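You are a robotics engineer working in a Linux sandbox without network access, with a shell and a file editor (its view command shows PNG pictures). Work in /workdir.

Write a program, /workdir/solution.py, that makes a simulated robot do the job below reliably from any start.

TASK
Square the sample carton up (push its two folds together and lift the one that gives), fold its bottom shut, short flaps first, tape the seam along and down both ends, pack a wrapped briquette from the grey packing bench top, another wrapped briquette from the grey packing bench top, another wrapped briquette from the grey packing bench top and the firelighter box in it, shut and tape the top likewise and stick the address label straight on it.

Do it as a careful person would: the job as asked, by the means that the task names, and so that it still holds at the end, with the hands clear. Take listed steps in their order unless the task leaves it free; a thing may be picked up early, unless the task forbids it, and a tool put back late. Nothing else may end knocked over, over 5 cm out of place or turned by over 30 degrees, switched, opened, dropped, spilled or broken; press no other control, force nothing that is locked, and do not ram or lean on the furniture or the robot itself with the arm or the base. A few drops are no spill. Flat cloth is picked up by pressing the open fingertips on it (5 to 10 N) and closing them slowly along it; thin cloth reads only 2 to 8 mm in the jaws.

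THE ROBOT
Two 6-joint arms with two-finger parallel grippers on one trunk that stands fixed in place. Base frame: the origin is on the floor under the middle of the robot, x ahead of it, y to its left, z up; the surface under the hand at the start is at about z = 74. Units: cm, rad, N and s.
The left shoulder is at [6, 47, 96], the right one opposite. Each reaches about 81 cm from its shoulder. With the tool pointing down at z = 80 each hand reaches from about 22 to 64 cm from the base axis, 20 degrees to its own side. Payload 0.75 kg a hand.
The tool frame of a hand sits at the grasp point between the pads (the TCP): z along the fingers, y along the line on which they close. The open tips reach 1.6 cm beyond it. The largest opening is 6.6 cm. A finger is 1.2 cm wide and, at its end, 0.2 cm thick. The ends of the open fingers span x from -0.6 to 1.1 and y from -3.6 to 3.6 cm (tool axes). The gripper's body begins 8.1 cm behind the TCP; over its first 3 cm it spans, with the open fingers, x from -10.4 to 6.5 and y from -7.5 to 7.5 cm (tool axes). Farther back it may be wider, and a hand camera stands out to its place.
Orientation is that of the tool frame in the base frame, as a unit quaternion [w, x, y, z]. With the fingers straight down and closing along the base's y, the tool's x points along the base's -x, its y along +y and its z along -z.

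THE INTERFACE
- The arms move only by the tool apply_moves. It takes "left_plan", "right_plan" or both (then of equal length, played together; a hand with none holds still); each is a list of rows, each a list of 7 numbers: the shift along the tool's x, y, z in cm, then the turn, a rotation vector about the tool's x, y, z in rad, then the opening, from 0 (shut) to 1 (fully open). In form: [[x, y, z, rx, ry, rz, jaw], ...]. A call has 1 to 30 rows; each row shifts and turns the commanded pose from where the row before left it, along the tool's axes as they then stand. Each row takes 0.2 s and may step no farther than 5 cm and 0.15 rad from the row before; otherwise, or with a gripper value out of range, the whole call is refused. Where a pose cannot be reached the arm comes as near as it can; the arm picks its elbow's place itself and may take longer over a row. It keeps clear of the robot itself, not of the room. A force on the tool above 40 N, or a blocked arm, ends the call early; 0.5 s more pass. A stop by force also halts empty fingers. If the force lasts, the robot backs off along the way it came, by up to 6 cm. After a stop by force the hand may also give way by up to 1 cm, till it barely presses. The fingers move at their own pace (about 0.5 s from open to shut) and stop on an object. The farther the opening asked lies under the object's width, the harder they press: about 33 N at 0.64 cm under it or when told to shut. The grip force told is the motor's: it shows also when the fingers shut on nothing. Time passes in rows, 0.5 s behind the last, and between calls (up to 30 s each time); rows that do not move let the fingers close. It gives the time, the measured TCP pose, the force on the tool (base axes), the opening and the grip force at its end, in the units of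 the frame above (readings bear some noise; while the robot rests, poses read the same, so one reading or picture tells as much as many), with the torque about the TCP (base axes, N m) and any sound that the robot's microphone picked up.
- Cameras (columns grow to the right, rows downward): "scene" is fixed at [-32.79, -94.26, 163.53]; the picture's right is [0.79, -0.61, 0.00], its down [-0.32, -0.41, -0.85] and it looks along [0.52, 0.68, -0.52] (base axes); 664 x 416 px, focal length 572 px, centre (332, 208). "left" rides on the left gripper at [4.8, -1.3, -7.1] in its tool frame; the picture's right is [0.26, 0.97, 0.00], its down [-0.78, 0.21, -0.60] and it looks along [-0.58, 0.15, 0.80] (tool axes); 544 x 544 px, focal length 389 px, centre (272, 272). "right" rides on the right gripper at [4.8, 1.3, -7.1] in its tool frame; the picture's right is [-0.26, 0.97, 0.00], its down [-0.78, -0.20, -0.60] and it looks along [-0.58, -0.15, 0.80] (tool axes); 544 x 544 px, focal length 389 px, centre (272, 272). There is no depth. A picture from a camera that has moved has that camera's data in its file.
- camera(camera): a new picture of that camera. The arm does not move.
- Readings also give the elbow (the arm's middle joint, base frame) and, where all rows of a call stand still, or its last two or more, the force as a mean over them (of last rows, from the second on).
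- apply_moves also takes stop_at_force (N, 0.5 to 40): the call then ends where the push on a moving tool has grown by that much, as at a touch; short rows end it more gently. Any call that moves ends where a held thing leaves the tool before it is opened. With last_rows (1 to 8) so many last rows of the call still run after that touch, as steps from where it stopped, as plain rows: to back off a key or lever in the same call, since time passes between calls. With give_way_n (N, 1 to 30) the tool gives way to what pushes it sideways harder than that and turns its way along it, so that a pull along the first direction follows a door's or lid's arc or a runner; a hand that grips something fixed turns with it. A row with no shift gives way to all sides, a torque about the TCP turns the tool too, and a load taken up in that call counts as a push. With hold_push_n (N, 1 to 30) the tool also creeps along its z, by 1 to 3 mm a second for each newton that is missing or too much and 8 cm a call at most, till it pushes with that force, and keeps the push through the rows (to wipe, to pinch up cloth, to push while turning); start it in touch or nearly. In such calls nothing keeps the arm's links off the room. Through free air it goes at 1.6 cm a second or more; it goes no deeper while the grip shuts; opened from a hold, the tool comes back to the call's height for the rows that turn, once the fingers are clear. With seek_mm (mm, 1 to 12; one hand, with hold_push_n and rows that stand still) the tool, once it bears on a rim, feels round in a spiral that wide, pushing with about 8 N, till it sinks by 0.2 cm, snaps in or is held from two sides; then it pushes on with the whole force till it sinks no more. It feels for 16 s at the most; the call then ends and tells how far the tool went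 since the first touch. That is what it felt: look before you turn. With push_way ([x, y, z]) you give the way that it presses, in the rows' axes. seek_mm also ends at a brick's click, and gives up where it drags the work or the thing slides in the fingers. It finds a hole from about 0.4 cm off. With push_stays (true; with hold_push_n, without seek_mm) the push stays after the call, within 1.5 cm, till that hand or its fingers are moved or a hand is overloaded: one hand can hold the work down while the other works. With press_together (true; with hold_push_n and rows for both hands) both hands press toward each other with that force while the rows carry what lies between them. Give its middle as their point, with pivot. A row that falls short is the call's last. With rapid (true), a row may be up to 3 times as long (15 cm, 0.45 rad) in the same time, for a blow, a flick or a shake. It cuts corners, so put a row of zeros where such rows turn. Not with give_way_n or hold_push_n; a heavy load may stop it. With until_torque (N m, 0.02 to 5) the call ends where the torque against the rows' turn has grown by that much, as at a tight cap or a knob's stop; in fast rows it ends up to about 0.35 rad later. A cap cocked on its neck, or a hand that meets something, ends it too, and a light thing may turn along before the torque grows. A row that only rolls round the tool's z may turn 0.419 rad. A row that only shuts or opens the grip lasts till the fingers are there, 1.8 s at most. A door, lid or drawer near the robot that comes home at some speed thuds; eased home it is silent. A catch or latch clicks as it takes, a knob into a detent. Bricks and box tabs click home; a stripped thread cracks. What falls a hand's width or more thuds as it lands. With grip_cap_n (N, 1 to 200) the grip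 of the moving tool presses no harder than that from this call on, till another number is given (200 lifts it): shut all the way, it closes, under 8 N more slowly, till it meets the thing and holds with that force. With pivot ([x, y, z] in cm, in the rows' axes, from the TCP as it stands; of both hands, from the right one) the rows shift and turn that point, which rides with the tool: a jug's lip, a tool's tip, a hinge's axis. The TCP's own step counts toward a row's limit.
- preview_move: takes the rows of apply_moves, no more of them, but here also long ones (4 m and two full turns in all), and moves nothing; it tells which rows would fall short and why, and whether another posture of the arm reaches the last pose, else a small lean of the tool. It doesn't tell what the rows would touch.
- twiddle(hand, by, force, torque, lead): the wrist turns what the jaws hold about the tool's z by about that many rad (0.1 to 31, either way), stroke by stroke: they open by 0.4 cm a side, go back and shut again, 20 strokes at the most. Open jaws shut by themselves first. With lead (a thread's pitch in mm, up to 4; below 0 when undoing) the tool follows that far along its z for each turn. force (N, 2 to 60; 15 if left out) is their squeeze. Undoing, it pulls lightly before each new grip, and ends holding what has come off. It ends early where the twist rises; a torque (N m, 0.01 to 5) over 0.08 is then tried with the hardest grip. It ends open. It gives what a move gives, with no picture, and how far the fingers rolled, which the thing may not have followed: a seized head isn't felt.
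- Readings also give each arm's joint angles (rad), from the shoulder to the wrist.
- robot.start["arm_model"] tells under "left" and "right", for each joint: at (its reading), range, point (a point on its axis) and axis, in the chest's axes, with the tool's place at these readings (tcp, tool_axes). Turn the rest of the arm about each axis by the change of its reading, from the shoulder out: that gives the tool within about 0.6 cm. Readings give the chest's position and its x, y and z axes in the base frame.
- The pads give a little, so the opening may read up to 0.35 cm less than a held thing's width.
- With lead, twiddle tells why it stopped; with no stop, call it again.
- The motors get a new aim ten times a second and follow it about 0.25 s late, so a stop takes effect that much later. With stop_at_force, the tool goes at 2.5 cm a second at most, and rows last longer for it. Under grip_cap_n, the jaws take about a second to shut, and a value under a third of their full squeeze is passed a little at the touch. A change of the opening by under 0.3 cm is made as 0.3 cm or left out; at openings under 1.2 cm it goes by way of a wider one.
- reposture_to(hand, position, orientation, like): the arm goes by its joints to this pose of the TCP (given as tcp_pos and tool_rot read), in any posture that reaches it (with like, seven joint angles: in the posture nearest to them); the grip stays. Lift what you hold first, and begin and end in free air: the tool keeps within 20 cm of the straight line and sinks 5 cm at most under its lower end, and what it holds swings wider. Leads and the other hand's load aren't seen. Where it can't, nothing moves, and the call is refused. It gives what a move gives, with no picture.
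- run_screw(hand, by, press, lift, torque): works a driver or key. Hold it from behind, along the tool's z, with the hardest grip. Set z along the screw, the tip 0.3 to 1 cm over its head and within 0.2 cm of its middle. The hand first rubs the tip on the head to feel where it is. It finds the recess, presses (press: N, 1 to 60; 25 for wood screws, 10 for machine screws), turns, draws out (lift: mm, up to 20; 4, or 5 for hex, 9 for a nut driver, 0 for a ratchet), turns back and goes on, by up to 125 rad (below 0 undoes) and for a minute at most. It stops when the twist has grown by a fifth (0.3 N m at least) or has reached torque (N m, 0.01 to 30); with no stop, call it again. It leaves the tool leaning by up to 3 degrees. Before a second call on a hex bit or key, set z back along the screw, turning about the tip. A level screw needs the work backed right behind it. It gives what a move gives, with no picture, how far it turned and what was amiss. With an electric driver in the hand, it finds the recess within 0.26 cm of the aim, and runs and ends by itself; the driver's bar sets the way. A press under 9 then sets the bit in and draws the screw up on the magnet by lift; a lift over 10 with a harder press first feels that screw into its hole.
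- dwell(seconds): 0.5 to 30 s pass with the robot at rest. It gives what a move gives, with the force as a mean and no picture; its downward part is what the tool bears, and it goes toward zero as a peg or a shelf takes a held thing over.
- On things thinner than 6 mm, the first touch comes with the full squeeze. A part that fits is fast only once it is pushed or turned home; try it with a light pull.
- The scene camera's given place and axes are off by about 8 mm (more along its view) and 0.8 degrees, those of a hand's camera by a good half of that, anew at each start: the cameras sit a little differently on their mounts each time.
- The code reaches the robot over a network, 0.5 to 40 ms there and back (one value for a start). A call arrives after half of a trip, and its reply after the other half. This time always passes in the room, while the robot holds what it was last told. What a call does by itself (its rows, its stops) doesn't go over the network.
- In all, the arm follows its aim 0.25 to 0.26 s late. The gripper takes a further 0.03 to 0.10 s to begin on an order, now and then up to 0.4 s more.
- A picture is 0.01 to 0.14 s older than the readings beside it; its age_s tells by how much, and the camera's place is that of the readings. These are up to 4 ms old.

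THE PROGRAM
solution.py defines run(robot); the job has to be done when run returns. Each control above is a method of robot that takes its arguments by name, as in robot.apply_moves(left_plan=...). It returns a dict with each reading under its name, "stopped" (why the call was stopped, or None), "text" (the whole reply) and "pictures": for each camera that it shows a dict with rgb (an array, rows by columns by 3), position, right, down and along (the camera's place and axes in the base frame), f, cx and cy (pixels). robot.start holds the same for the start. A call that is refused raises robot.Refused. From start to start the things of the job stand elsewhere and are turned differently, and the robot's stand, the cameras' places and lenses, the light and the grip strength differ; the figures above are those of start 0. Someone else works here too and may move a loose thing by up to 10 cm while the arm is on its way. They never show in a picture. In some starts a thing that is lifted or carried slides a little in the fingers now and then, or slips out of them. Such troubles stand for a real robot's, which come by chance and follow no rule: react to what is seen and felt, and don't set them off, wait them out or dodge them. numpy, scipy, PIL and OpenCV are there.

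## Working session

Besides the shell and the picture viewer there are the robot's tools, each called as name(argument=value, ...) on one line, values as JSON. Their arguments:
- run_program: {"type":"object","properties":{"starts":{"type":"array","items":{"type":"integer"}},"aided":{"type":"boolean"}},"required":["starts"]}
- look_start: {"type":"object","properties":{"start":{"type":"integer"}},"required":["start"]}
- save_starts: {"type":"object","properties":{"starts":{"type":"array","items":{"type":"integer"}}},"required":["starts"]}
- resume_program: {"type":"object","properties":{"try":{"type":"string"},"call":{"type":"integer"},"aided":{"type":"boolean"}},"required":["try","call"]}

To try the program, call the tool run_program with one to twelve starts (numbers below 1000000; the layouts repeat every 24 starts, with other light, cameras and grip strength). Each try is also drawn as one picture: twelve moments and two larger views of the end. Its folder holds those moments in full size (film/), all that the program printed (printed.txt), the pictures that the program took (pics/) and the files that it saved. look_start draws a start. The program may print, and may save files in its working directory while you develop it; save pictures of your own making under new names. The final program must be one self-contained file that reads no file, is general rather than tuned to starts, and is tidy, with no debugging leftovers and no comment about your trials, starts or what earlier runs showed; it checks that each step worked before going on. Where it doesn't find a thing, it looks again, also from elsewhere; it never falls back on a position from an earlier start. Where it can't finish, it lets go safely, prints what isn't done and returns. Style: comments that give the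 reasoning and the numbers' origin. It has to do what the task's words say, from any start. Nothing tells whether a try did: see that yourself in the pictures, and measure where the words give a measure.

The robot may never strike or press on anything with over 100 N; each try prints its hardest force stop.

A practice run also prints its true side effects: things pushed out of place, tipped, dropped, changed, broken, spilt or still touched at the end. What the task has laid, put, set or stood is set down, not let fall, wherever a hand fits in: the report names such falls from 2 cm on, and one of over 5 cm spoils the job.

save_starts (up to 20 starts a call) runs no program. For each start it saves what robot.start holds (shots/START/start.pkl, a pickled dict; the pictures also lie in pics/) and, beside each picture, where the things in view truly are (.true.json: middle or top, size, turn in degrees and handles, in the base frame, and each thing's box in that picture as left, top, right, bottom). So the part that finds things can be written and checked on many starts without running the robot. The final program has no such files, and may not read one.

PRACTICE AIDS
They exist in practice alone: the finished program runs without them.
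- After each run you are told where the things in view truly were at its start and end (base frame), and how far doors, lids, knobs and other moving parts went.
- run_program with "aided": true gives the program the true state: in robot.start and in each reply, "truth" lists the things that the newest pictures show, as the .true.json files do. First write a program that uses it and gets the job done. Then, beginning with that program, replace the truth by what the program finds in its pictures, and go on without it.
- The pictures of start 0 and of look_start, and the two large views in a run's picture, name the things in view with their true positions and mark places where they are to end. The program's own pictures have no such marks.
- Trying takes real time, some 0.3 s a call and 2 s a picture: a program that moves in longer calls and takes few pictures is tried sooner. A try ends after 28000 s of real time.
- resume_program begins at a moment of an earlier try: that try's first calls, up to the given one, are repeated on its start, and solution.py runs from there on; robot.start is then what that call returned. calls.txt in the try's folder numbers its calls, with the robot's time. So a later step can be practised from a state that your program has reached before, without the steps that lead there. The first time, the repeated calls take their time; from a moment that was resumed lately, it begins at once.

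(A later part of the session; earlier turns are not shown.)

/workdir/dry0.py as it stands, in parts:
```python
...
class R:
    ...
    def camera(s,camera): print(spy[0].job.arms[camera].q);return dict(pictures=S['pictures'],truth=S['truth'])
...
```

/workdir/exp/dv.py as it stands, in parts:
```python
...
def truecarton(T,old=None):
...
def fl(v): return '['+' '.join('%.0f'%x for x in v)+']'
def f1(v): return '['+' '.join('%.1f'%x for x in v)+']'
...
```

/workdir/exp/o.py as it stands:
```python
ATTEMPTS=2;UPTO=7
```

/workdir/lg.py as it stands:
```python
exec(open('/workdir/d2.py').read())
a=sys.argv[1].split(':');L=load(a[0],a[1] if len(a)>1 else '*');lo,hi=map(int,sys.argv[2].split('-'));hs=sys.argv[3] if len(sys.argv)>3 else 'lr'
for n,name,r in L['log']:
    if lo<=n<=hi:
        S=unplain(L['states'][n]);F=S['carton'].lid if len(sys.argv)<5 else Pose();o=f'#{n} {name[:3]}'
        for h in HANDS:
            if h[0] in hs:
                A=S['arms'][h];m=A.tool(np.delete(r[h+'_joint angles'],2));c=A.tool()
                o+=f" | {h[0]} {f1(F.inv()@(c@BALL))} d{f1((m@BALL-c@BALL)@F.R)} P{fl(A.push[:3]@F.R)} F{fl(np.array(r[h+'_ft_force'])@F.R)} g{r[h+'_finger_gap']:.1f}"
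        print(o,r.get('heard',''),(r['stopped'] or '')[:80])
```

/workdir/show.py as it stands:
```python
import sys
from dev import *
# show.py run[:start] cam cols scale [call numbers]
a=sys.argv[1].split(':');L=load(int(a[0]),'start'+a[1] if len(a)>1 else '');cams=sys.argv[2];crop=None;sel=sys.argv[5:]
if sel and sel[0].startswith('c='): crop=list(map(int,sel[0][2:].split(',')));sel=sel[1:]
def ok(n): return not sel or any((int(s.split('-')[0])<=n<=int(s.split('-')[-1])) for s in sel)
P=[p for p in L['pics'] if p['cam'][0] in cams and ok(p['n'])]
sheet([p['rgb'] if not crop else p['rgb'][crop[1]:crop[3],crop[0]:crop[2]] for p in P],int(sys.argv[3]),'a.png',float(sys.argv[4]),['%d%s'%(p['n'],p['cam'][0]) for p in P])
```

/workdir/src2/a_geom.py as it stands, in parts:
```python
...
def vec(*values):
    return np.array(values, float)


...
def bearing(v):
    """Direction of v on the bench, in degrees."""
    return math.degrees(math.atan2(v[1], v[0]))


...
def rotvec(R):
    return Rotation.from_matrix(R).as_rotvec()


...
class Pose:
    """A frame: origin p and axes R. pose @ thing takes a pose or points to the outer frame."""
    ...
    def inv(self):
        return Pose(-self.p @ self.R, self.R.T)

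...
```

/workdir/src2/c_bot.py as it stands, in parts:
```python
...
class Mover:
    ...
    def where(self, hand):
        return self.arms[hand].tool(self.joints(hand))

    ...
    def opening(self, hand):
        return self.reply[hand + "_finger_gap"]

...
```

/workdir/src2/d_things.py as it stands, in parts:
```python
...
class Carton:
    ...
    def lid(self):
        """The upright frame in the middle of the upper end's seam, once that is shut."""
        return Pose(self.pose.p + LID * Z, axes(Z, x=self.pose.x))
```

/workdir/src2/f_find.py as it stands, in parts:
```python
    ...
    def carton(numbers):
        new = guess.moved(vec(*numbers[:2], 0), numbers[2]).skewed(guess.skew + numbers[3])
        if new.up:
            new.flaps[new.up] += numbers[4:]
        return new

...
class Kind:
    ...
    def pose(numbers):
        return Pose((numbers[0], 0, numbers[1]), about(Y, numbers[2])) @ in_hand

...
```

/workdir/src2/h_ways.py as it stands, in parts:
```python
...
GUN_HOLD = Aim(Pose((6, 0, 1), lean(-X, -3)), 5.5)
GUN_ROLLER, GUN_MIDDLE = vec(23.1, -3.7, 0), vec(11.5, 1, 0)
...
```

```bash
cd /workdir && ./py lg.py 64 272-320
```

```text
#272 app | l [2.7 -0.1 21.9] d[0.1 -0.0 -0.8] P[0 0 0] F[0 -1 -6] g2.2 | r [-8.1 -0.0 0.7] d[-0.2 0.1 -0.2] P[0 0 -17] F[1 -1 20] g4.6  
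#273 dwe | l [2.7 -0.1 21.9] d[0.1 0.0 -0.7] P[0 0 0] F[0 -1 -7] g2.2 | r [-8.1 -0.0 0.7] d[-0.2 0.1 -0.2] P[0 0 -17] F[2 0 18] g4.6  
#275 app | l [15.0 -0.2 17.3] d[-0.1 0.1 0.4] P[0 0 -1] F[-2 -3 4] g2.2 | r [-8.1 -0.0 0.7] d[-0.2 0.1 -0.2] P[0 0 -17] F[0 0 19] g4.6 rip, rip, rip, rip 
#276 app | l [24.8 -0.2 6.1] d[-0.7 -0.2 0.5] P[-5 -0 4] F[1 -0 5] g2.4 | r [-8.1 -0.0 0.7] d[-0.2 0.1 -0.2] P[0 0 -17] F[0 0 18] g4.6 rip, rip, rip 
#277 app | l [22.6 -0.2 8.1] d[-0.3 -0.2 1.0] P[-3 0 4] F[2 -1 3] g2.4 | r [-8.1 -0.0 0.7] d[-0.2 0.1 -0.2] P[0 0 -17] F[-0 -0 19] g4.6  
#278 app | l [21.9 -0.2 8.6] d[-0.2 -0.2 1.1] P[-3 0 4] F[2 -2 4] g2.5 | r [-8.1 -0.0 0.7] d[-0.2 0.1 -0.2] P[0 0 -17] F[-0 -0 20] g4.6  
#279 app | l [21.1 -0.2 9.1] d[-0.1 -0.2 1.2] P[-3 0 4] F[2 -2 3] g2.5 | r [-8.1 -0.0 0.7] d[-0.2 0.1 -0.2] P[0 0 -17] F[-0 -1 20] g4.6  
#280 app | l [20.4 -0.2 9.5] d[0.0 -0.2 1.3] P[-3 0 4] F[3 -1 6] g2.5 | r [-8.1 -0.0 0.7] d[-0.2 0.1 -0.2] P[0 0 -17] F[-0 -0 18] g4.6 rip 
#281 app | l [19.6 -0.2 9.9] d[-0.0 -0.2 1.4] P[-3 0 4] F[3 -1 6] g2.5 | r [-8.1 -0.0 0.7] d[-0.2 0.1 -0.2] P[0 0 -17] F[-0 -0 18] g4.6  
#282 app | l [18.8 -0.2 10.3] d[-0.1 -0.2 1.6] P[-3 0 4] F[3 -1 6] g2.5 | r [-8.1 -0.0 0.7] d[-0.2 0.1 -0.2] P[0 0 -17] F[-0 -0 20] g4.6  
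#283 app | l [18.0 -0.2 10.6] d[-0.0 -0.1 1.7] P[-3 0 4] F[2 0 7] g2.6 | r [-8.1 -0.0 0.7] d[-0.2 0.1 -0.2] P[0 0 -17] F[0 -1 19] g4.6  
#284 app | l [17.1 -0.2 10.9] d[0.1 -0.1 1.8] P[-3 0 4] F[2 1 7] g2.6 | r [-8.1 -0.0 0.7] d[-0.2 0.1 -0.2] P[0 0 -17] F[0 -1 19] g4.6  
#285 app | l [26.8 -0.2 20.7] d[-0.0 -0.0 -0.2] P[0 0 4] F[1 -1 -6] g2.3 | r [-8.1 -0.0 0.7] d[-0.2 0.1 -0.2] P[0 0 -17] F[-0 -1 19] g4.6 snap 
#286 app | l [26.9 -0.2 21.3] d[0.0 -0.0 -0.2] P[0 0 4] F[1 -0 -7] g2.3 | r [-8.1 -0.0 0.7] d[-0.2 0.1 -0.2] P[0 0 -17] F[-0 -0 19] g4.6  
#287 app | l [26.9 -0.2 21.3] d[0.0 -0.0 -0.1] P[0 0 4] F[0 -1 -6] g2.3 | r [-8.1 -0.0 6.7] d[-0.1 0.2 -0.5] P[0 0 0] F[1 0 -2] g4.6  
#288 app | l [26.9 -0.2 21.3] d[0.1 -0.0 -0.1] P[0 0 4] F[1 -1 -6] g2.3 | r [-20.3 -4.9 11.9] d[-0.1 -0.2 -0.3] P[0 0 0] F[1 0 -2] g6.6  
#289 dwe | l [26.9 -0.2 21.3] d[0.1 -0.0 0.0] P[0 0 4] F[1 -1 -6] g2.3 | r [-20.3 -4.9 11.9] d[-0.1 -0.1 -0.2] P[0 0 0] F[0 -0 -2] g6.6  
#291 app | l [27.1 -0.4 21.3] d[0.1 -0.0 0.0] P[0 0 4] F[1 -1 -6] g2.3 | r [-20.3 -4.9 11.9] d[0.1 -0.2 -0.2] P[0 0 0] F[7 -2 2] g6.6  
#292 dwe | l [27.1 -0.4 21.3] d[0.1 -0.0 0.0] P[0 0 4] F[1 -2 -5] g2.3 | r [-20.3 -4.9 11.9] d[0.1 -0.2 -0.3] P[0 0 0] F[7 -4 0] g6.6  
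#294 app | l [27.1 -0.4 21.3] d[0.1 -0.0 0.2] P[0 0 4] F[1 -1 -5] g2.3 | r [-7.0 -6.2 3.5] d[-0.0 0.0 0.4] P[0 0 0] F[-7 3 -0] g0.0  
#295 app | l [27.1 -0.4 21.3] d[0.1 -0.0 0.1] P[0 0 4] F[0 -0 -5] g2.3 | r [-7.0 -6.2 0.5] d[-0.1 0.1 -0.3] P[0 0 -15] F[-7 2 15] g0.0  
#296 app | l [-15.8 9.2 26.8] d[0.0 -0.2 -0.7] P[0 0 0] F[5 0 -4] g2.2 | r [-7.0 -6.2 0.5] d[-0.1 0.1 -0.3] P[0 0 -15] F[-4 1 15] g0.0  
#297 app | l [-26.0 -0.2 16.4] d[0.3 0.1 -0.6] P[0 0 0] F[4 2 -5] g2.2 | r [-7.0 -6.2 0.5] d[-0.1 0.1 -0.4] P[0 0 -15] F[-3 1 16] g0.0  
#298 dwe | l [-26.0 -0.2 16.4] d[0.2 0.0 -0.5] P[0 0 0] F[5 3 -4] g2.2 | r [-7.0 -6.2 0.5] d[-0.1 0.1 -0.4] P[0 0 -15] F[-3 1 16] g0.0  
#300 app | l [-24.9 0.1 9.4] d[0.2 -0.0 -0.7] P[6 0 4] F[-5 -0 -8] g2.3 | r [-7.0 -6.2 0.5] d[-0.1 0.1 -0.4] P[0 0 -15] F[2 -1 16] g0.0 rip 
#301 app | l [-14.0 0.1 17.5] d[-0.6 0.5 -0.6] P[1 -0 -2] F[-5 -0 -2] g2.2 | r [-7.0 -6.2 0.5] d[-0.1 0.1 -0.4] P[0 0 -15] F[1 -1 16] g0.0 rip 
#302 app | l [5.6 0.1 17.9] d[-0.6 0.2 -0.8] P[1 -0 -4] F[-6 -2 -0] g2.7 | r [-7.0 -6.2 0.5] d[-0.0 0.1 -0.4] P[0 0 -15] F[2 0 14] g0.0 rip 
#303 app | l [22.9 0.1 14.7] d[0.2 -0.1 -0.2] P[1 -0 4] F[-1 -1 -2] g2.2 | r [-7.0 -6.2 0.5] d[-0.1 -0.1 -0.3] P[0 0 -15] F[-1 -0 16] g0.0 snap 
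#304 app | l [25.5 0.1 4.7] d[-1.5 -0.2 -0.4] P[-6 -0 2] F[1 -1 -2] g2.2 | r [-7.0 -6.2 0.5] d[-0.1 -0.1 -0.3] P[0 0 -15] F[1 0 15] g0.0  
#305 app | l [22.6 0.1 7.5] d[-0.7 -0.0 -0.2] P[-3 -0 4] F[2 -3 -7] g2.2 | r [-7.0 -6.2 0.5] d[-0.1 -0.1 -0.3] P[0 0 -15] F[-0 -0 16] g0.0  
#306 app | l [21.9 0.1 8.0] d[-0.6 -0.0 -0.2] P[-3 -0 4] F[1 -4 -8] g2.2 | r [-7.0 -6.2 0.5] d[-0.1 -0.1 -0.3] P[0 0 -15] F[0 -0 16] g0.0  
#307 app | l [21.2 0.1 8.5] d[-0.7 -0.1 -0.1] P[-3 -0 4] F[2 -4 -6] g2.2 | r [-7.0 -6.2 0.5] d[-0.1 -0.1 -0.3] P[0 0 -15] F[0 -1 15] g0.0  
#308 app | l [20.4 0.1 8.9] d[-0.7 -0.1 -0.2] P[-3 -0 4] F[1 -3 -6] g2.2 | r [-7.0 -6.2 0.5] d[-0.1 -0.1 -0.3] P[0 0 -15] F[0 1 16] g0.0  
#309 app | l [19.6 0.1 9.3] d[-0.7 -0.1 -0.2] P[-3 -0 4] F[1 -3 -7] g2.2 | r [-7.0 -6.2 0.5] d[-0.1 -0.1 -0.3] P[0 0 -15] F[-0 -1 16] g0.0  
#310 app | l [18.8 0.1 9.7] d[-0.7 -0.1 -0.1] P[-3 -0 4] F[2 -3 -8] g2.2 | r [-7.0 -6.2 0.5] d[-0.1 -0.1 -0.3] P[0 0 -15] F[0 -0 16] g0.0  
#311 app | l [18.0 0.1 10.0] d[-0.4 -0.1 -0.2] P[-3 -0 4] F[2 -1 -7] g2.2 | r [-7.0 -6.2 0.5] d[-0.1 -0.1 -0.3] P[0 0 -15] F[0 -0 15] g0.0  
#312 app | l [17.1 0.1 10.3] d[-0.0 -0.0 -0.0] P[-3 -0 4] F[4 -1 -5] g2.2 | r [-7.0 -6.2 0.5] d[-0.1 -0.2 -0.3] P[0 0 -15] F[-2 -1 16] g0.0  
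#313 app | l [26.9 0.1 20.7] d[-0.1 -0.1 -0.2] P[0 0 4] F[0 -1 -7] g2.2 | r [-7.0 -6.2 0.5] d[-0.2 -0.2 -0.3] P[0 0 -15] F[-0 -1 15] g0.0  
#314 app | l [27.0 0.1 21.3] d[-0.1 -0.1 -0.2] P[0 0 4] F[2 -1 -7] g2.2 | r [-7.0 -6.2 0.5] d[-0.2 -0.2 -0.3] P[0 0 -15] F[-0 -0 16] g0.0  
#315 app | l [27.0 0.1 21.3] d[-0.1 -0.1 -0.1] P[0 0 4] F[-0 -1 -7] g2.2 | r [-7.0 -6.2 6.5] d[-0.0 -0.2 -0.0] P[0 0 0] F[-3 1 -1] g0.0  
#316 app | l [31.5 -0.7 -2.1] d[-0.1 0.2 -0.5] P[0 0 0] F[-0 3 -4] g2.2 | r [-7.0 -6.2 6.5] d[-0.0 -0.1 0.2] P[0 0 0] F[0 -1 -1] g0.0  
#317 app | l [29.2 9.4 -7.8] d[-0.1 -0.2 0.0] P[0 0 0] F[1 -4 -3] g2.2 | r [-7.0 -6.2 6.5] d[-0.0 -0.1 0.3] P[0 0 0] F[1 1 -0] g0.0  
#318 app | l [29.2 9.4 -14.8] d[-0.1 -0.0 -0.1] P[0 0 0] F[-0 -0 1] g2.2 | r [-7.0 -6.2 6.5] d[-0.0 -0.1 0.3] P[0 0 0] F[-0 -1 -0] g0.0  
#319 app | l [29.2 9.4 -14.8] d[-0.1 0.0 -0.1] P[0 0 0] F[-1 1 0] g3.6 | r [-7.0 -6.2 6.5] d[-0.0 -0.1 0.3] P[0 0 0] F[0 -1 -0] g0.0  
#320 app | l [29.2 9.4 -7.8] d[0.0 0.0 -0.0] P[0 0 0] F[-1 1 -2] g3.6 | r [-7.0 -6.2 6.5] d[0.0 -0.1 0.4] P[0 0 0] F[1 0 -1] g0.0  
```

View /workdir/runs/064_start27/film.png

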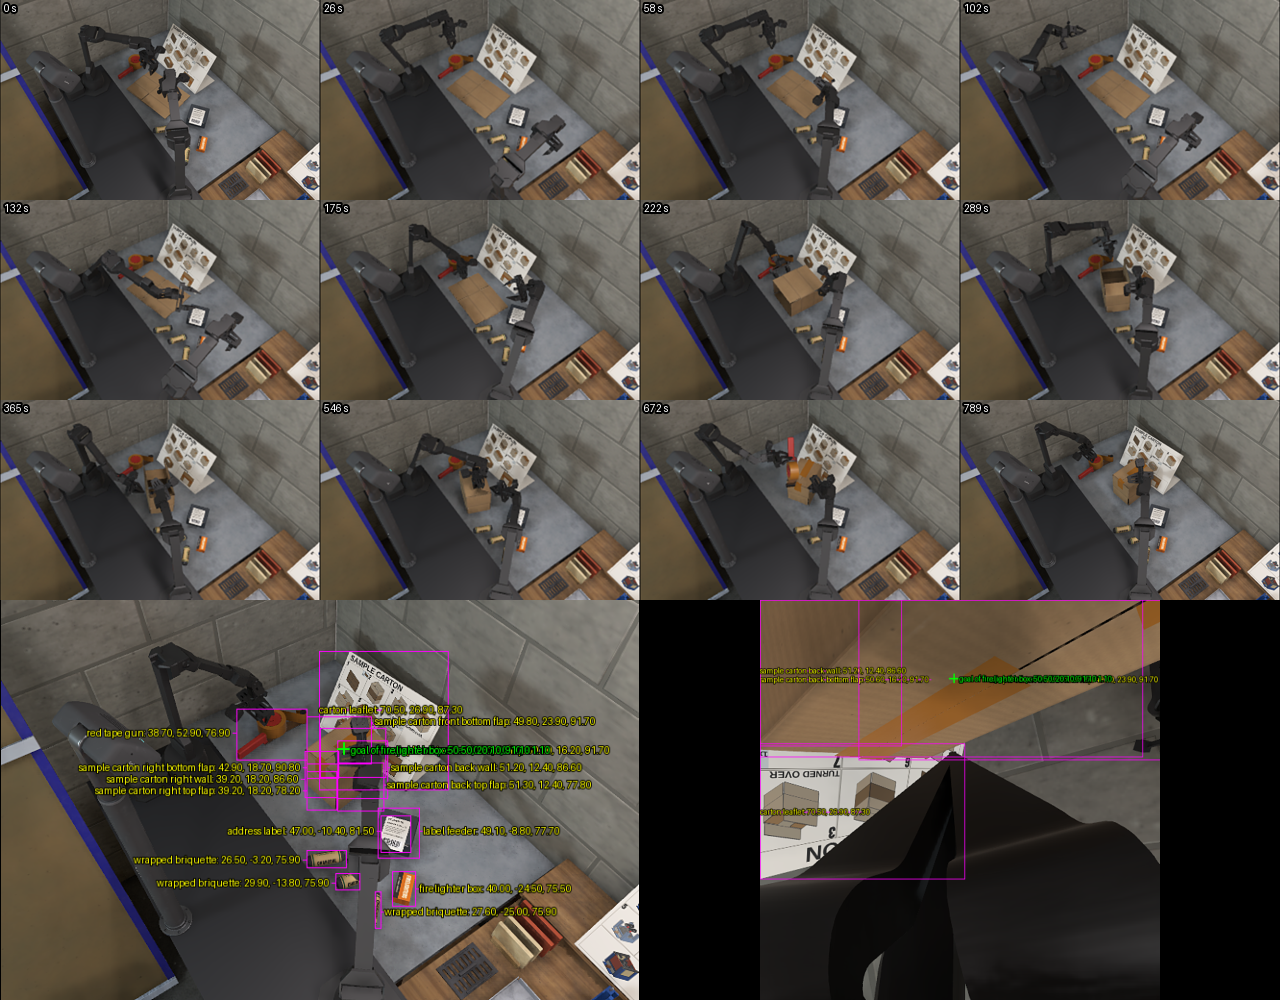

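```bash
cd /workdir && ./py show.py 64 lr 4 0.7 288-345; cat exp/w.py | head -120; ls -t exp | head -30
```

```text
TIP=vec(-.3,0,1.6)
def lean(d,tau): return axes(d*sin(tau)-Z*cos(tau),x=-d*cos(tau)-Z*sin(tau))
def tip(p,d,tau): return placed(lean(d,tau),TIP,p)
GUN=flat((27,43.6),10,76.9)
def world18(j):
    usecal(j)
    for h in HANDS: j.settle(h)
    j.world.update(gun=gun_boxes(GUN),feeder=feeder_boxes(flat((47.1,-14.5),0)),leaflet=leaflet_boxes(flat((59.7,14),0)),
        goods=[block(flat((27,y),0),(-6,-1.9,0),(6,1.9,3.8)) for y in(-11.5,-18.9,-26.3)],walls=[block(Pose(),(-50,70,0),(100,90,200)),block(Pose(),(80,-100,0),(100,90,200))])
NAMES=('front','left','back','right')
def truecarton(T,old=None):
    sk=[T[k]['now'] if k!='back wall' else 180-T[k]['now'] for k in('left wall','right wall','back wall') if k in T]
    C=Carton(Pose(),np.mean(sk) if sk else old.skew if old else 90);A=[];B=[];DA=[];DB=[]
    for i,k in enumerate(NAMES):
        f=C.wall(i)[0];w=T.get(k+' wall' if i else 'sample carton')
        if w: A.append(f.p-.15*f.y);B.append(w['centre'])
        if w and i: DA.append(-Z);DB.append(w['axis'])
        for e,n in((BOTTOM,'bottom'),(TOP,'top')):
            t=T.get(f'{k} {n} flap');C.flaps[e][i]=t['now'] if t else old.flaps[e][i] if old else 0
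            if t: g=C.flap(e,i);A+=[g.p-.15*f.y,g.p-.15*f.y+3.8*g.z];B+=[t['pivot'],t['centre']];DA.append(-g.x);DB.append(t['axis'])
    A=np.array(A);B=np.array(B,float)
    R=Rotation.align_vectors(np.vstack([B-B.mean(0),5*np.array(DB)]),np.vstack([A-A.mean(0),5*np.array(DA)]))[0].as_matrix()
    C.pose=Pose(B.mean(0)-R@A.mean(0),R);return C
def tcarton(j):
    C=j.carton=truecarton(j.robot.last,getattr(j,'carton',None));j.world['carton']=C.panels()
    print('   carton',C.pose.p,'x %.1f'%bearing(C.pose.x),'z',C.pose.z,round(C.skew,1),*[C.flaps[e].round() for e in(-1,1)]);return C
CAMP={'left':vec(4.8,-1.3,-7.1),'right':vec(4.8,1.3,-7.1)}
CAMA={'left':unit([-.58,.15,.8]),'right':unit([-.58,-.15,.8])}
def viewpose(h,eye,at,up=Z):
    a=unit(CAMA[h]+vec(-.15,0,-.1));F0=axes(a,x=X);F1=axes(np.array(at,float)-eye,x=-np.array(up,float));R=F1@F0.T
    return Pose(np.array(eye,float)-R@CAMP[h],R)
def goto(j,h,pose,gap=None,**kw):
    room,st=j.rate({h:[pose]},**kw)
    if room<0.5: print('  room',h,round(room,1))
    j.travel(h,st[h],gap)
def peek(j,h,eye,at,up=Z):
    goto(j,h,viewpose(h,vec(*eye),at,up));angles(j,h)
def dwell(j,s): j.reply=j.robot.dwell(seconds=s)
GU=5.
HOLD=Pose((GU,0,0),axes(-Z,x=-X))   # tool in gun frame
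ROLLER=vec(23.1,-3.7,0)
def takegun(j,h='left',gun=GUN):
    g=gun@HOLD
    goto(j,h,g+Z*7,5.5);j.go(**{h:g},step=1);print('gap',j.grip(h,0))
    j.world.pop('gun',None)
def why(j,ways,touch=(),ignore=(),poke=()):
    rows=interpolate({h:j.aims(h,w) for h,w in ways.items()},2.5,.2);H={}
    for h,(P,R,g,_) in rows.items():
        a=j.arms[h];both=[a.solve(P,R,flip=f) for f in(1,-1)];Q=max(both,key=joint_room)
        low=JOINT_LOW.copy();low[2]=ELBOW_OFFSET+.3;m=np.minimum(Q-low,JOINT_HIGH-Q);k=np.unravel_index(m.argmin(),m.shape)
        out=f'{h} n={len(Q)} joint{k[1]} row{k[0]} {20*m.min():.1f};';c,r=H[h]=j.hull(h,Q,g)
        for n,b in j.world.items():
            if n in ignore: continue
            d=box_distance(c,b)-r
            if n in touch: d[:,:FINGERS]=99;d[:,FINGERS+len(BODY)+9:]=99
            if n in poke: d[:,[0,len(FINGER)]]=99
            k=np.unravel_index(d.argmin(),d.shape)
            if d.min()<2: out+=f' {n} row{k[0]} s{k[1]} {d.min():.1f};'
        print(out)
    if len(H)==2:
        (c,r),(c2,r2)=H['left'],H['right'];d=norm(c[:,:,None]-c2[:,None])-r[:,None]-r2-1;k=np.unravel_index(d.argmin(),d.shape);print('apart',[int(v) for v in k],d.min().round(1))
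def wallhold(C,s,phi,gam,off=(0,0),out=0):
    # tool in the carton's frame on the wall at s*x; phi: where the mount side points (deg about x from carton z)
    up=about(X,phi)@Z;d=-s*X
    R=axes(d*cos(gam)-up*sin(gam),x=-up)
    return placed(R,vec(-.3 if gam>0 else .8,0,1.6),vec(s*(11.3+out),*off))
def poke(p,d,tau,roll):
    # closed fingers leaning tau from the vertical, pointing along d; ball of the tip at p
    return placed(lean(d,tau)@about(Z,roll),vec(.25,0,1.15),p)
def foldway(C,end,i,angs,r,t0,t1,roll,side=0,gap=0):
    d=C.wall(i)[0].y
    return [Aim(poke(C.flap(end,i,a)@vec(side,-.8,r),d,t0+(t1-t0)*np.clip(a/135,0,1),roll),gap) for a in angs]
def see(j): angles(j,'left','right','scene');return tcarton(j)
def poke2(p,z,roll): return placed(axes(z,x=-Z+1e-3*X)@about(Z,roll),vec(.25,0,1.15),p)
def pinchpose(C,i,sg,inw,up,end=-1):
    f=C.wall(i)[0];n=f.y;R=axes(-Z,y=sg*n)@about(Y,-11)
    return placed(R,vec(.25,0,1.6),f.p+Z*(4.7+up)+n*inw-unit(R[:,0]*vec(1,1,0))*1.6)
def longways(C,angs,tl,out,rl,rr,F=0,end=-1,ids=(2,0)):
    W={}
    for h,i,s,roll in(('left',ids[0],1,rl),('right',ids[1],-1,rr)):
        n=C.wall(i)[0].y;z=unit(-Z*cos(tl)-s*C.pose.x*sin(tl)+n*np.tan(np.radians(out)))
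        W[h]=[Aim(poke2(C.flap(end,i,a)@vec(0,-.8,5.8)+s*C.pose.x*(a>60),z,roll),0,C.flap(end,i,a).y*F*np.clip(a/20,0,1)) for a in angs]
    return W
def gunaim(c,tilt,d=Y,F=(0,0,0)):
    z=np.cross(d,Z);R=about(-z,tilt)@axes(z,x=Z);loc=HOLD.inv()@ROLLER
    return Aim(placed(R,loc,np.array(c,float)),0,np.array(F,float),loc)
def gunload():
    S=[(u,0,0,2.3) for u in(-4,-1,2)]+[(13.3+2.6*cos(a),2.4+2.6*sin(a),0,3.6) for a in range(0,360,60)]+[(u,v,w,1.4) for u,v in((23,-3.6),(21,-1.5),(19.5,-3)) for w in(-1.6,1.6)]
    S=vec(*S);S[:,:3]=HOLD.inv()@S[:,:3];return S
def inhand(j,h='left'):
    # true pose of the gun in the tool frame
    t=j.robot.truth.get('red tape gun')
    if not t or not j.robot.verbose: return HOLD.inv()
    T=j.where(h).inv();a,b=T@t['handles'][0],T@t['centre'];N=HOLD.inv()
    R=Rotation.align_vectors([b-a],[N.R@vec(9.34,1.7,0)])[0].as_matrix();G=Pose(a,R@N.R)
    print('   inhand rot',np.degrees(rotvec(R)).round(1),'roller',G@ROLLER,'world',j.where(h)@(G@ROLLER));return G
def gunaim2(G,c,tilt,d,F=(0,0,0)):
    w=-np.cross(d,Z);R=about(w,tilt)@axes(w,x=-Z);T=placed(R,ROLLER,c)@G.inv()
    a=Aim(T,0,np.array(F,float),G@ROLLER);a.push+=Aim(T,0,3.5*Z,G@vec(11.5,1,0)).push;return a
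def rollways(j,goal,v,pl,gl0,gl1,pr,gr0,gr1,oz=0):
    C=j.carton;P0=C.pose;W={};rest=rotvec(goal.R@(P0.R@about(X,v)).T)
    for h,s,phi,g0,g1 in(('left',1,pl,gl0,gl1),('right',-1,pr,gr0,gr1)):
        hold=lambda t,out=0:wallhold(C,s,phi,np.interp(t,(0,g0[1],1),(g0[0],0,g1)) if isinstance(g0,tuple) else g0+(g1-g0)*t,(0,oz),out)
        w=[Aim(P0@hold(0,2.5),OPEN),P0@hold(0),Aim(P0@hold(0),force=-s*P0.x*10)]
        for t in np.linspace(0,1,int(abs(v)/15)+1):
            P=Pose(P0.p+(goal.p-P0.p)*t,rot(rest*t)@P0.R@about(X,v*t));low=min((P@vec(a,b,c))[2] for a in(-11,11) for b in(-7.8,7.8) for c in(-12.7 if C.flaps[-1][0]<80 else -5.3,12.7));P=P+Z*max(BENCH+1.5-low,(abs(v)>100)*(88-P.p[2]-14*max(0,t-.5)))
            w.append(Aim(P@hold(t),force=-s*P.x*10))
        w+=[Aim(goal@hold(1),force=-s*goal.x*10),goal@hold(1),goal@hold(1,2.5)];W[h]=w
    return W
def doways(j,W,st,**kw):
    j.begin(W,st);j.go(**kw,**{h:w[1:] for h,w in W.items()})
def shortfold(j,end):
    C=j.carton;angs=[-25,0,20,45,70,90,112,125,112,90,70,50]
    def mk(t1,rl,rr):
        W={'left':foldway(C,end,1,angs,4,50,t1,rl),'right':foldway(C,end,3,angs,4,50,t1,rr)}
        return {h:w+[w[-1].pose.back(4)+Z*3] for h,w in W.items()}
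    P=C.panels();j.world['long']=P[0:3]+P[6:9]+[P[3],P[9]]
    o,W,st=j.choose('fold',[(t1,rl,rr) for t1 in(24,) for rl in(135,-135,110,-110,90,-90) for rr in(135,-135,110,-110,90,-90)],mk,ignore=('carton',),touch=('long',),need=-1);print(o);why(j,W,ignore=('carton',))
    del j.world['long'];doways(j,W,st,step=.7)
def crease(j,end,i):
o.py
dv.py
sv.py
l2.py
w.py
l1.py
v9.py
v8.py
v7.py
v6.py
v5.py
v4.py
v3.py
v2.py
v1.py
u2.py
u1.py
t7.py
t6.py
t5.py
a2.py
a1.py
t4.py
g1.py
f4.py
f3.py
f2.py
f1.py
r1.py
t3.py
```

View /workdir/tmp/a.png

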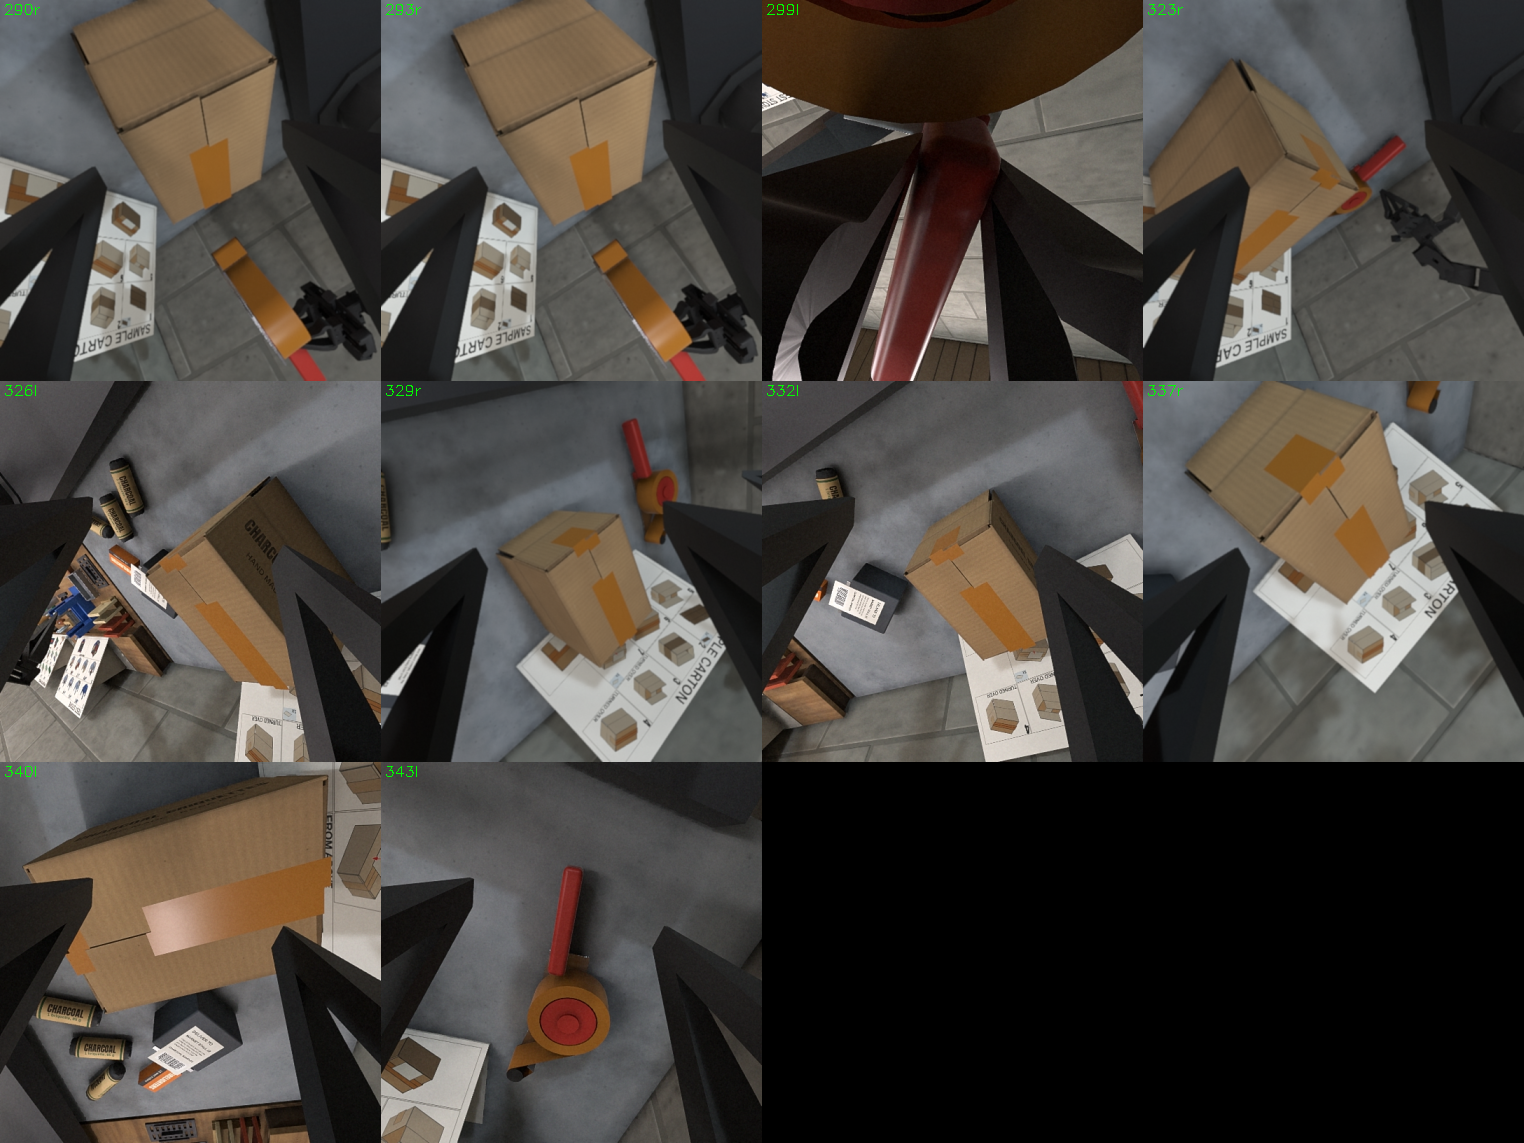

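```bash
cd /workdir && sed -n '286,296p' runs/064_start27/calls.txt; cat >> exp/dv.py <<'E'
def trace(j,lid,tag=''):
    s=j.robot;s.camera(camera='scene');T=s.fresh;o=f'#{s.n} {tag}'
    t=T.get('red tape gun')
    if t and 'left' in j.held:
        W=j.where('left');a,b=W.inv()@t['handles'][0],W.inv()@t['centre'];N=GUN_HOLD.pose.inv()
        R=Rotation.align_vectors([b-a],[N.R@vec(9.34,1.7,0)])[0].as_matrix();G=lid.inv()@W@Pose(a,R@N.R)
        o+=' roller '+f1(G@GUN_ROLLER-1.15*Z)+' tilt %.0f'%np.degrees(np.arctan2(-G.x[0],-G.x[2]))+' inh '+f1(np.degrees(rotvec(R)))
    if any('flap' in k for k in T):
        C=truecarton(T,j.carton);o+=' C '+f1([*(lid.inv()@C.lid.p),bearing(C.pose.x)-bearing(lid.x)])+fl(C.flaps[C.up or 1])
    print(o,'F',fl(np.array(j.reply['left_ft_force'])@lid.R),'g%.2f'%j.opening('left'),j.heard)
def traced(cls):
    class T(cls):
        def go(s,step=2.,turn=.1,rest=0,**w):
            if s.k in TRACE and list(w)==['left'] and 'left' in s.held and s.arms['right'].push.any() and isinstance(w['left'],list):
                heard='';lid=s.carton.lid
                for a in w['left']:
                    super().go(step,turn,rest,left=[a]);heard+=s.heard;G=lid.inv()@a.pose@s.held['left'][1].pose.inv()
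                    trace(s,lid,f1((G@GUN_ROLLER-1.15*Z)[::2])+fl((a.push[:3]@lid.R)[::2]))
                s.heard=heard
            else: super().go(step,turn,rest,**w)
    return T
TRACE=();Job=traced(Job)
E
echo 'ATTEMPTS=1;UPTO=7;TRACE=(5,6)' > exp/o.py; ./m 64 250
```

```text
286 627.4 s apply_moves
287 630.4 s apply_moves
288 632.5 s apply_moves
289 633.5 s dwell
290 633.5 s camera
291 634.6 s apply_moves
292 635.6 s dwell
293 635.6 s camera
294 638.4 s apply_moves
295 640.9 s apply_moves
296 649.0 s apply_moves
```

resume_program(try="064_start27", call=250, aided=true)

```text
start 27: the program ran to its end; ended at 739 s after 149 calls; force stops 0; side effects: none; picture: runs/065_start27/film.png
truly, at the start (base frame, cm): wrapped briquette middle [29.9, -13.8, 75.9], turned -15.0 degrees; sample carton inside top [34.6, 29.6, 81.8], turned -78.0 degrees; wrapped briquette middle [27.6, -25.0, 75.9], turned -136.0 degrees; wrapped briquette middle [26.5, -3.2, 75.9], turned -23.0 degrees; firelighter box middle [40.0, -24.5, 75.5], turned -141.0 degrees; address label middle [47.0, -10.4, 81.5], turned -53.0 degrees; sample carton front bottom flap middle [30.3, 28.6, 74.2], turned to 0.0 degrees (shut 90.0, open 0.0); sample carton back bottom flap middle [33.5, 14.0, 75.1], turned to 0.0 degrees (shut 90.0, open 0.0); sample carton left bottom flap middle [29.9, 32.1, 74.8], turned to 0.0 degrees (shut 90.0, open 0.0); sample carton back wall middle [42.2, 15.9, 75.1], turned to 178.0 degrees (shut 90.0, open 0.0); sample carton left wall middle [38.2, 34.0, 74.8], turned to 2.0 degrees (shut 90.0, open 0.0); sample carton right bottom flap middle [34.6, 10.6, 74.4], turned to -0.0 degrees (shut 90.0, open 0.0); sample carton front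 top flap middle [47.6, 32.5, 74.2], turned to 0.0 degrees (shut 90.0, open 0.0); sample carton left top flap middle [46.5, 35.8, 74.8], turned to 0.0 degrees (shut 90.0, open 0.0); sample carton back top flap middle [50.8, 17.8, 75.1], turned to 0.0 degrees (shut 90.0, open 0.0); label feeder middle [49.1, -8.8, 77.7], turned -53.0 degrees
truly, at the end (base frame, cm): sample carton middle [29.2, 22.6, 86.6], turned -107.0 degrees; wrapped briquette middle [29.9, -13.8, 75.9], turned -15.0 degrees; sample carton inside top [36.5, 20.3, 91.1], turned -107.0 degrees; wrapped briquette middle [27.6, -25.0, 75.9], turned -136.0 degrees; wrapped briquette middle [26.5, -3.2, 75.9], turned -23.0 degrees; firelighter box middle [40.0, -24.5, 75.5], turned -141.0 degrees; address label middle [47.0, -10.4, 81.5], turned -53.0 degrees; sample carton right bottom flap middle [34.4, 12.9, 90.8], turned to 98.5 degrees (shut 90.0, open 0.0); sample carton left bottom flap middle [38.6, 27.1, 90.9], turned to 97.1 degrees (shut 90.0, open 0.0); sample carton right wall middle [33.2, 9.4, 86.6], turned to 88.2 degrees (shut 90.0, open 0.0); sample carton left wall middle [39.8, 30.7, 86.6], turned to 88.2 degrees (shut 90.0, open 0.0); sample carton front bottom flap middle [32.9, 21.4, 91.7], turned to 90.4 degrees (shut 90.0, open 0.0); sample carton back bottom flap middle [40.1, 18.7, 91.7], turned to 90.6 degrees (shut 90.0, open 0.0); sample carton back wall middle [43.7, 17.6, 86.6], turned to 91.8 degrees (shut 90.0, open 0.0); sample carton right top flap middle [33.1, 9.4, 78.2], turned to -0.0 degrees (shut 90.0, open 0.0); sample carton left top flap middle [39.8, 30.7, 78.2], turned to 0.0 degrees (shut 90.0, open 0.0)
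truly, parts that move: sample carton front bottom flap turns from 90 (shut) to 0 (open) degrees: 0 at the start, -1.4 to 90.9 on the way, 90.4 at the end; sample carton back bottom flap turns from 90 (shut) to 0 (open) degrees: 0 at the start, -1.4 to 90.8 on the way, 90.6 at the end; sample carton left bottom flap turns from 90 (shut) to 0 (open) degrees: 0 at the start, 0 to 100.5 on the way, 97.1 at the end; sample carton back wall turns from 90 (shut) to 0 (open) degrees: 178 at the start, 87.6 to 178 on the way, 91.8 at the end; sample carton left wall turns from 90 (shut) to 0 (open) degrees: 2 at the start, 2 to 88.2 on the way, 88.2 at the end; sample carton right bottom flap turns from 90 (shut) to 0 (open) degrees: -0 at the start, -0 to 99.3 on the way, 98.5 at the end; sample carton front top flap turns from 90 (shut) to 0 (open) degrees: 0 at the start, -1.1 to 3.5 on the way, 0.5 at the end; sample carton left top flap turns from 90 (shut) to 0 (open) degrees: 0 at the start, 0 to 0 on the way, 0 at the end
r [13.5 1.1 -0.7] tilt 61 inh [-0.0 0.1 0.5] C [0.7 -0.3 -0.0 -1.7][90 nan 91 99] F [-2 1 -4] g2.18 
#359 [13.3 -2.2][0 2] roller [14.0 1.0 -3.6] tilt 61 inh [-0.1 -0.2 0.9] C [0.7 -0.3 -0.0 -1.7][90 nan 91 99] F [2 -0 -2] g2.18 
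#361 [12.4 -2.2][0 2] roller [13.7 1.2 -3.7] tilt 60 inh [0.1 1.0 0.9] C [0.6 -0.2 -0.0 -0.6][90 nan 91 99] F [6 -2 -5] g2.18 
#362 l [ 43.5  44.8 101.6] d [-0.   0.1 -0.1] r2.0 F [ 2.  6. -4.] g 2.36  {'heard': 'rip'}
#363 [12.0 -1.6][-6 2] roller [13.5 1.1 -4.8] tilt 56 inh [-0.5 -0.2 8.5] C [0.4 -0.0 -0.0 0.5][90 nan 91 99] F [7 -0 -4] g2.36 rip
#364 l [43.5 44.8 96.8] d [-0.1 -0.  -0.1] r1.3 F [ 1.  6. -2.] g 2.39  {'heard': 'rip'}
#365 [12.0 -6.4][-6 2] roller [13.7 1.3 -9.9] tilt 55 inh [-0.5 0.1 10.3] C [0.4 -0.0 -0.0 0.5][90 nan 91 99] F [6 1 -2] g2.39 rip
#367 [12.0 -6.6][-3 4] roller [13.9 1.1 -9.0] tilt 43 inh [-0.6 -0.2 10.1] C [0.4 -0.0 -0.0 0.5][90 nan 91 99] F [5 -3 -6] g2.39 
#369 [11.9 -6.6][-3 4] roller [14.2 0.9 -8.8] tilt 40 inh [-0.6 -0.3 10.0] C [0.4 -0.0 -0.0 0.5][90 nan 91 99] F [5 -3 -6] g2.39 
#371 [11.9 -6.7][-3 4] roller [14.4 0.9 -8.7] tilt 37 inh [-0.5 0.2 9.7] C [0.4 -0.0 -0.0 0.5][90 nan 91 99] F [6 -3 -3] g2.39 
#373 [11.9 -6.7][-3 4] roller [14.8 0.8 -8.4] tilt 34 inh [-0.5 -0.0 9.7] C [0.4 -0.0 -0.0 0.5][90 nan 91 99] F [8 -3 -3] g2.39 
#375 [11.9 -6.7][-3 4] roller [15.1 0.8 -8.3] tilt 31 inh [-0.4 0.6 9.7] C [0.4 -0.0 -0.0 0.5][90 nan 91 99] F [8 -2 -3] g2.39 
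#377 [11.9 -6.7][-3 4] roller [15.5 0.9 -8.1] tilt 28 inh [-0.3 1.0 9.9] C [0.4 -0.0 -0.0 0.7][90 nan 91 99] F [10 -2 -1] g2.39 
#379 [11.8 -6.8][-3 4] roller [15.7 0.8 -7.9] tilt 25 inh [-0.4 0.7 9.5] C [0.4 0.0 -0.0 0.9][90 nan 91 99] F [9 -3 0] g2.39 
#381 [11.8 -6.8][-3 4] roller [16.3 1.0 -7.6] tilt 21 inh [-0.3 1.6 10.4] C [0.3 0.0 -0.0 1.0][90 nan 91 99] F [10 -2 2] g2.39 
#383 [15.9 -6.6][0 4] roller [17.1 0.8 -8.7] tilt 39 inh [-0.6 -1.5 5.6] C [0.3 0.0 -0.0 1.1][90 nan 91 99] F [-2 2 -3] g2.29 
#384 l [ 43.9  46.  113.6] d [-0.   0.2 -0.1] r0.7 F [ 1.  1. -8.] g 2.29  {'heard': 'snap'}
#385 [17.9 6.1][0 4] roller [19.2 0.8 4.1] tilt 40 inh [-0.5 -1.4 5.1] C [0.3 0.0 -0.0 1.1][90 nan 91 99] F [1 -1 -8] g2.29 snap
  #397 carton [36.3 19.7 72.3] 89 [87 90 89 90] sh 0.83 err [-0.2 -0.4 0.0 -0.4] true 88 [90 97 91 98]
Trying to tape the bottom: the tape is not all along the seam and down both ends.
#398 reposture left [ 0.    0.01  0.    0.01 -0.   -0.    0.  ]
#399 reposture right [ 0.    0.02  0.    0.01 -0.    0.    0.  ]
GAVE UP
```

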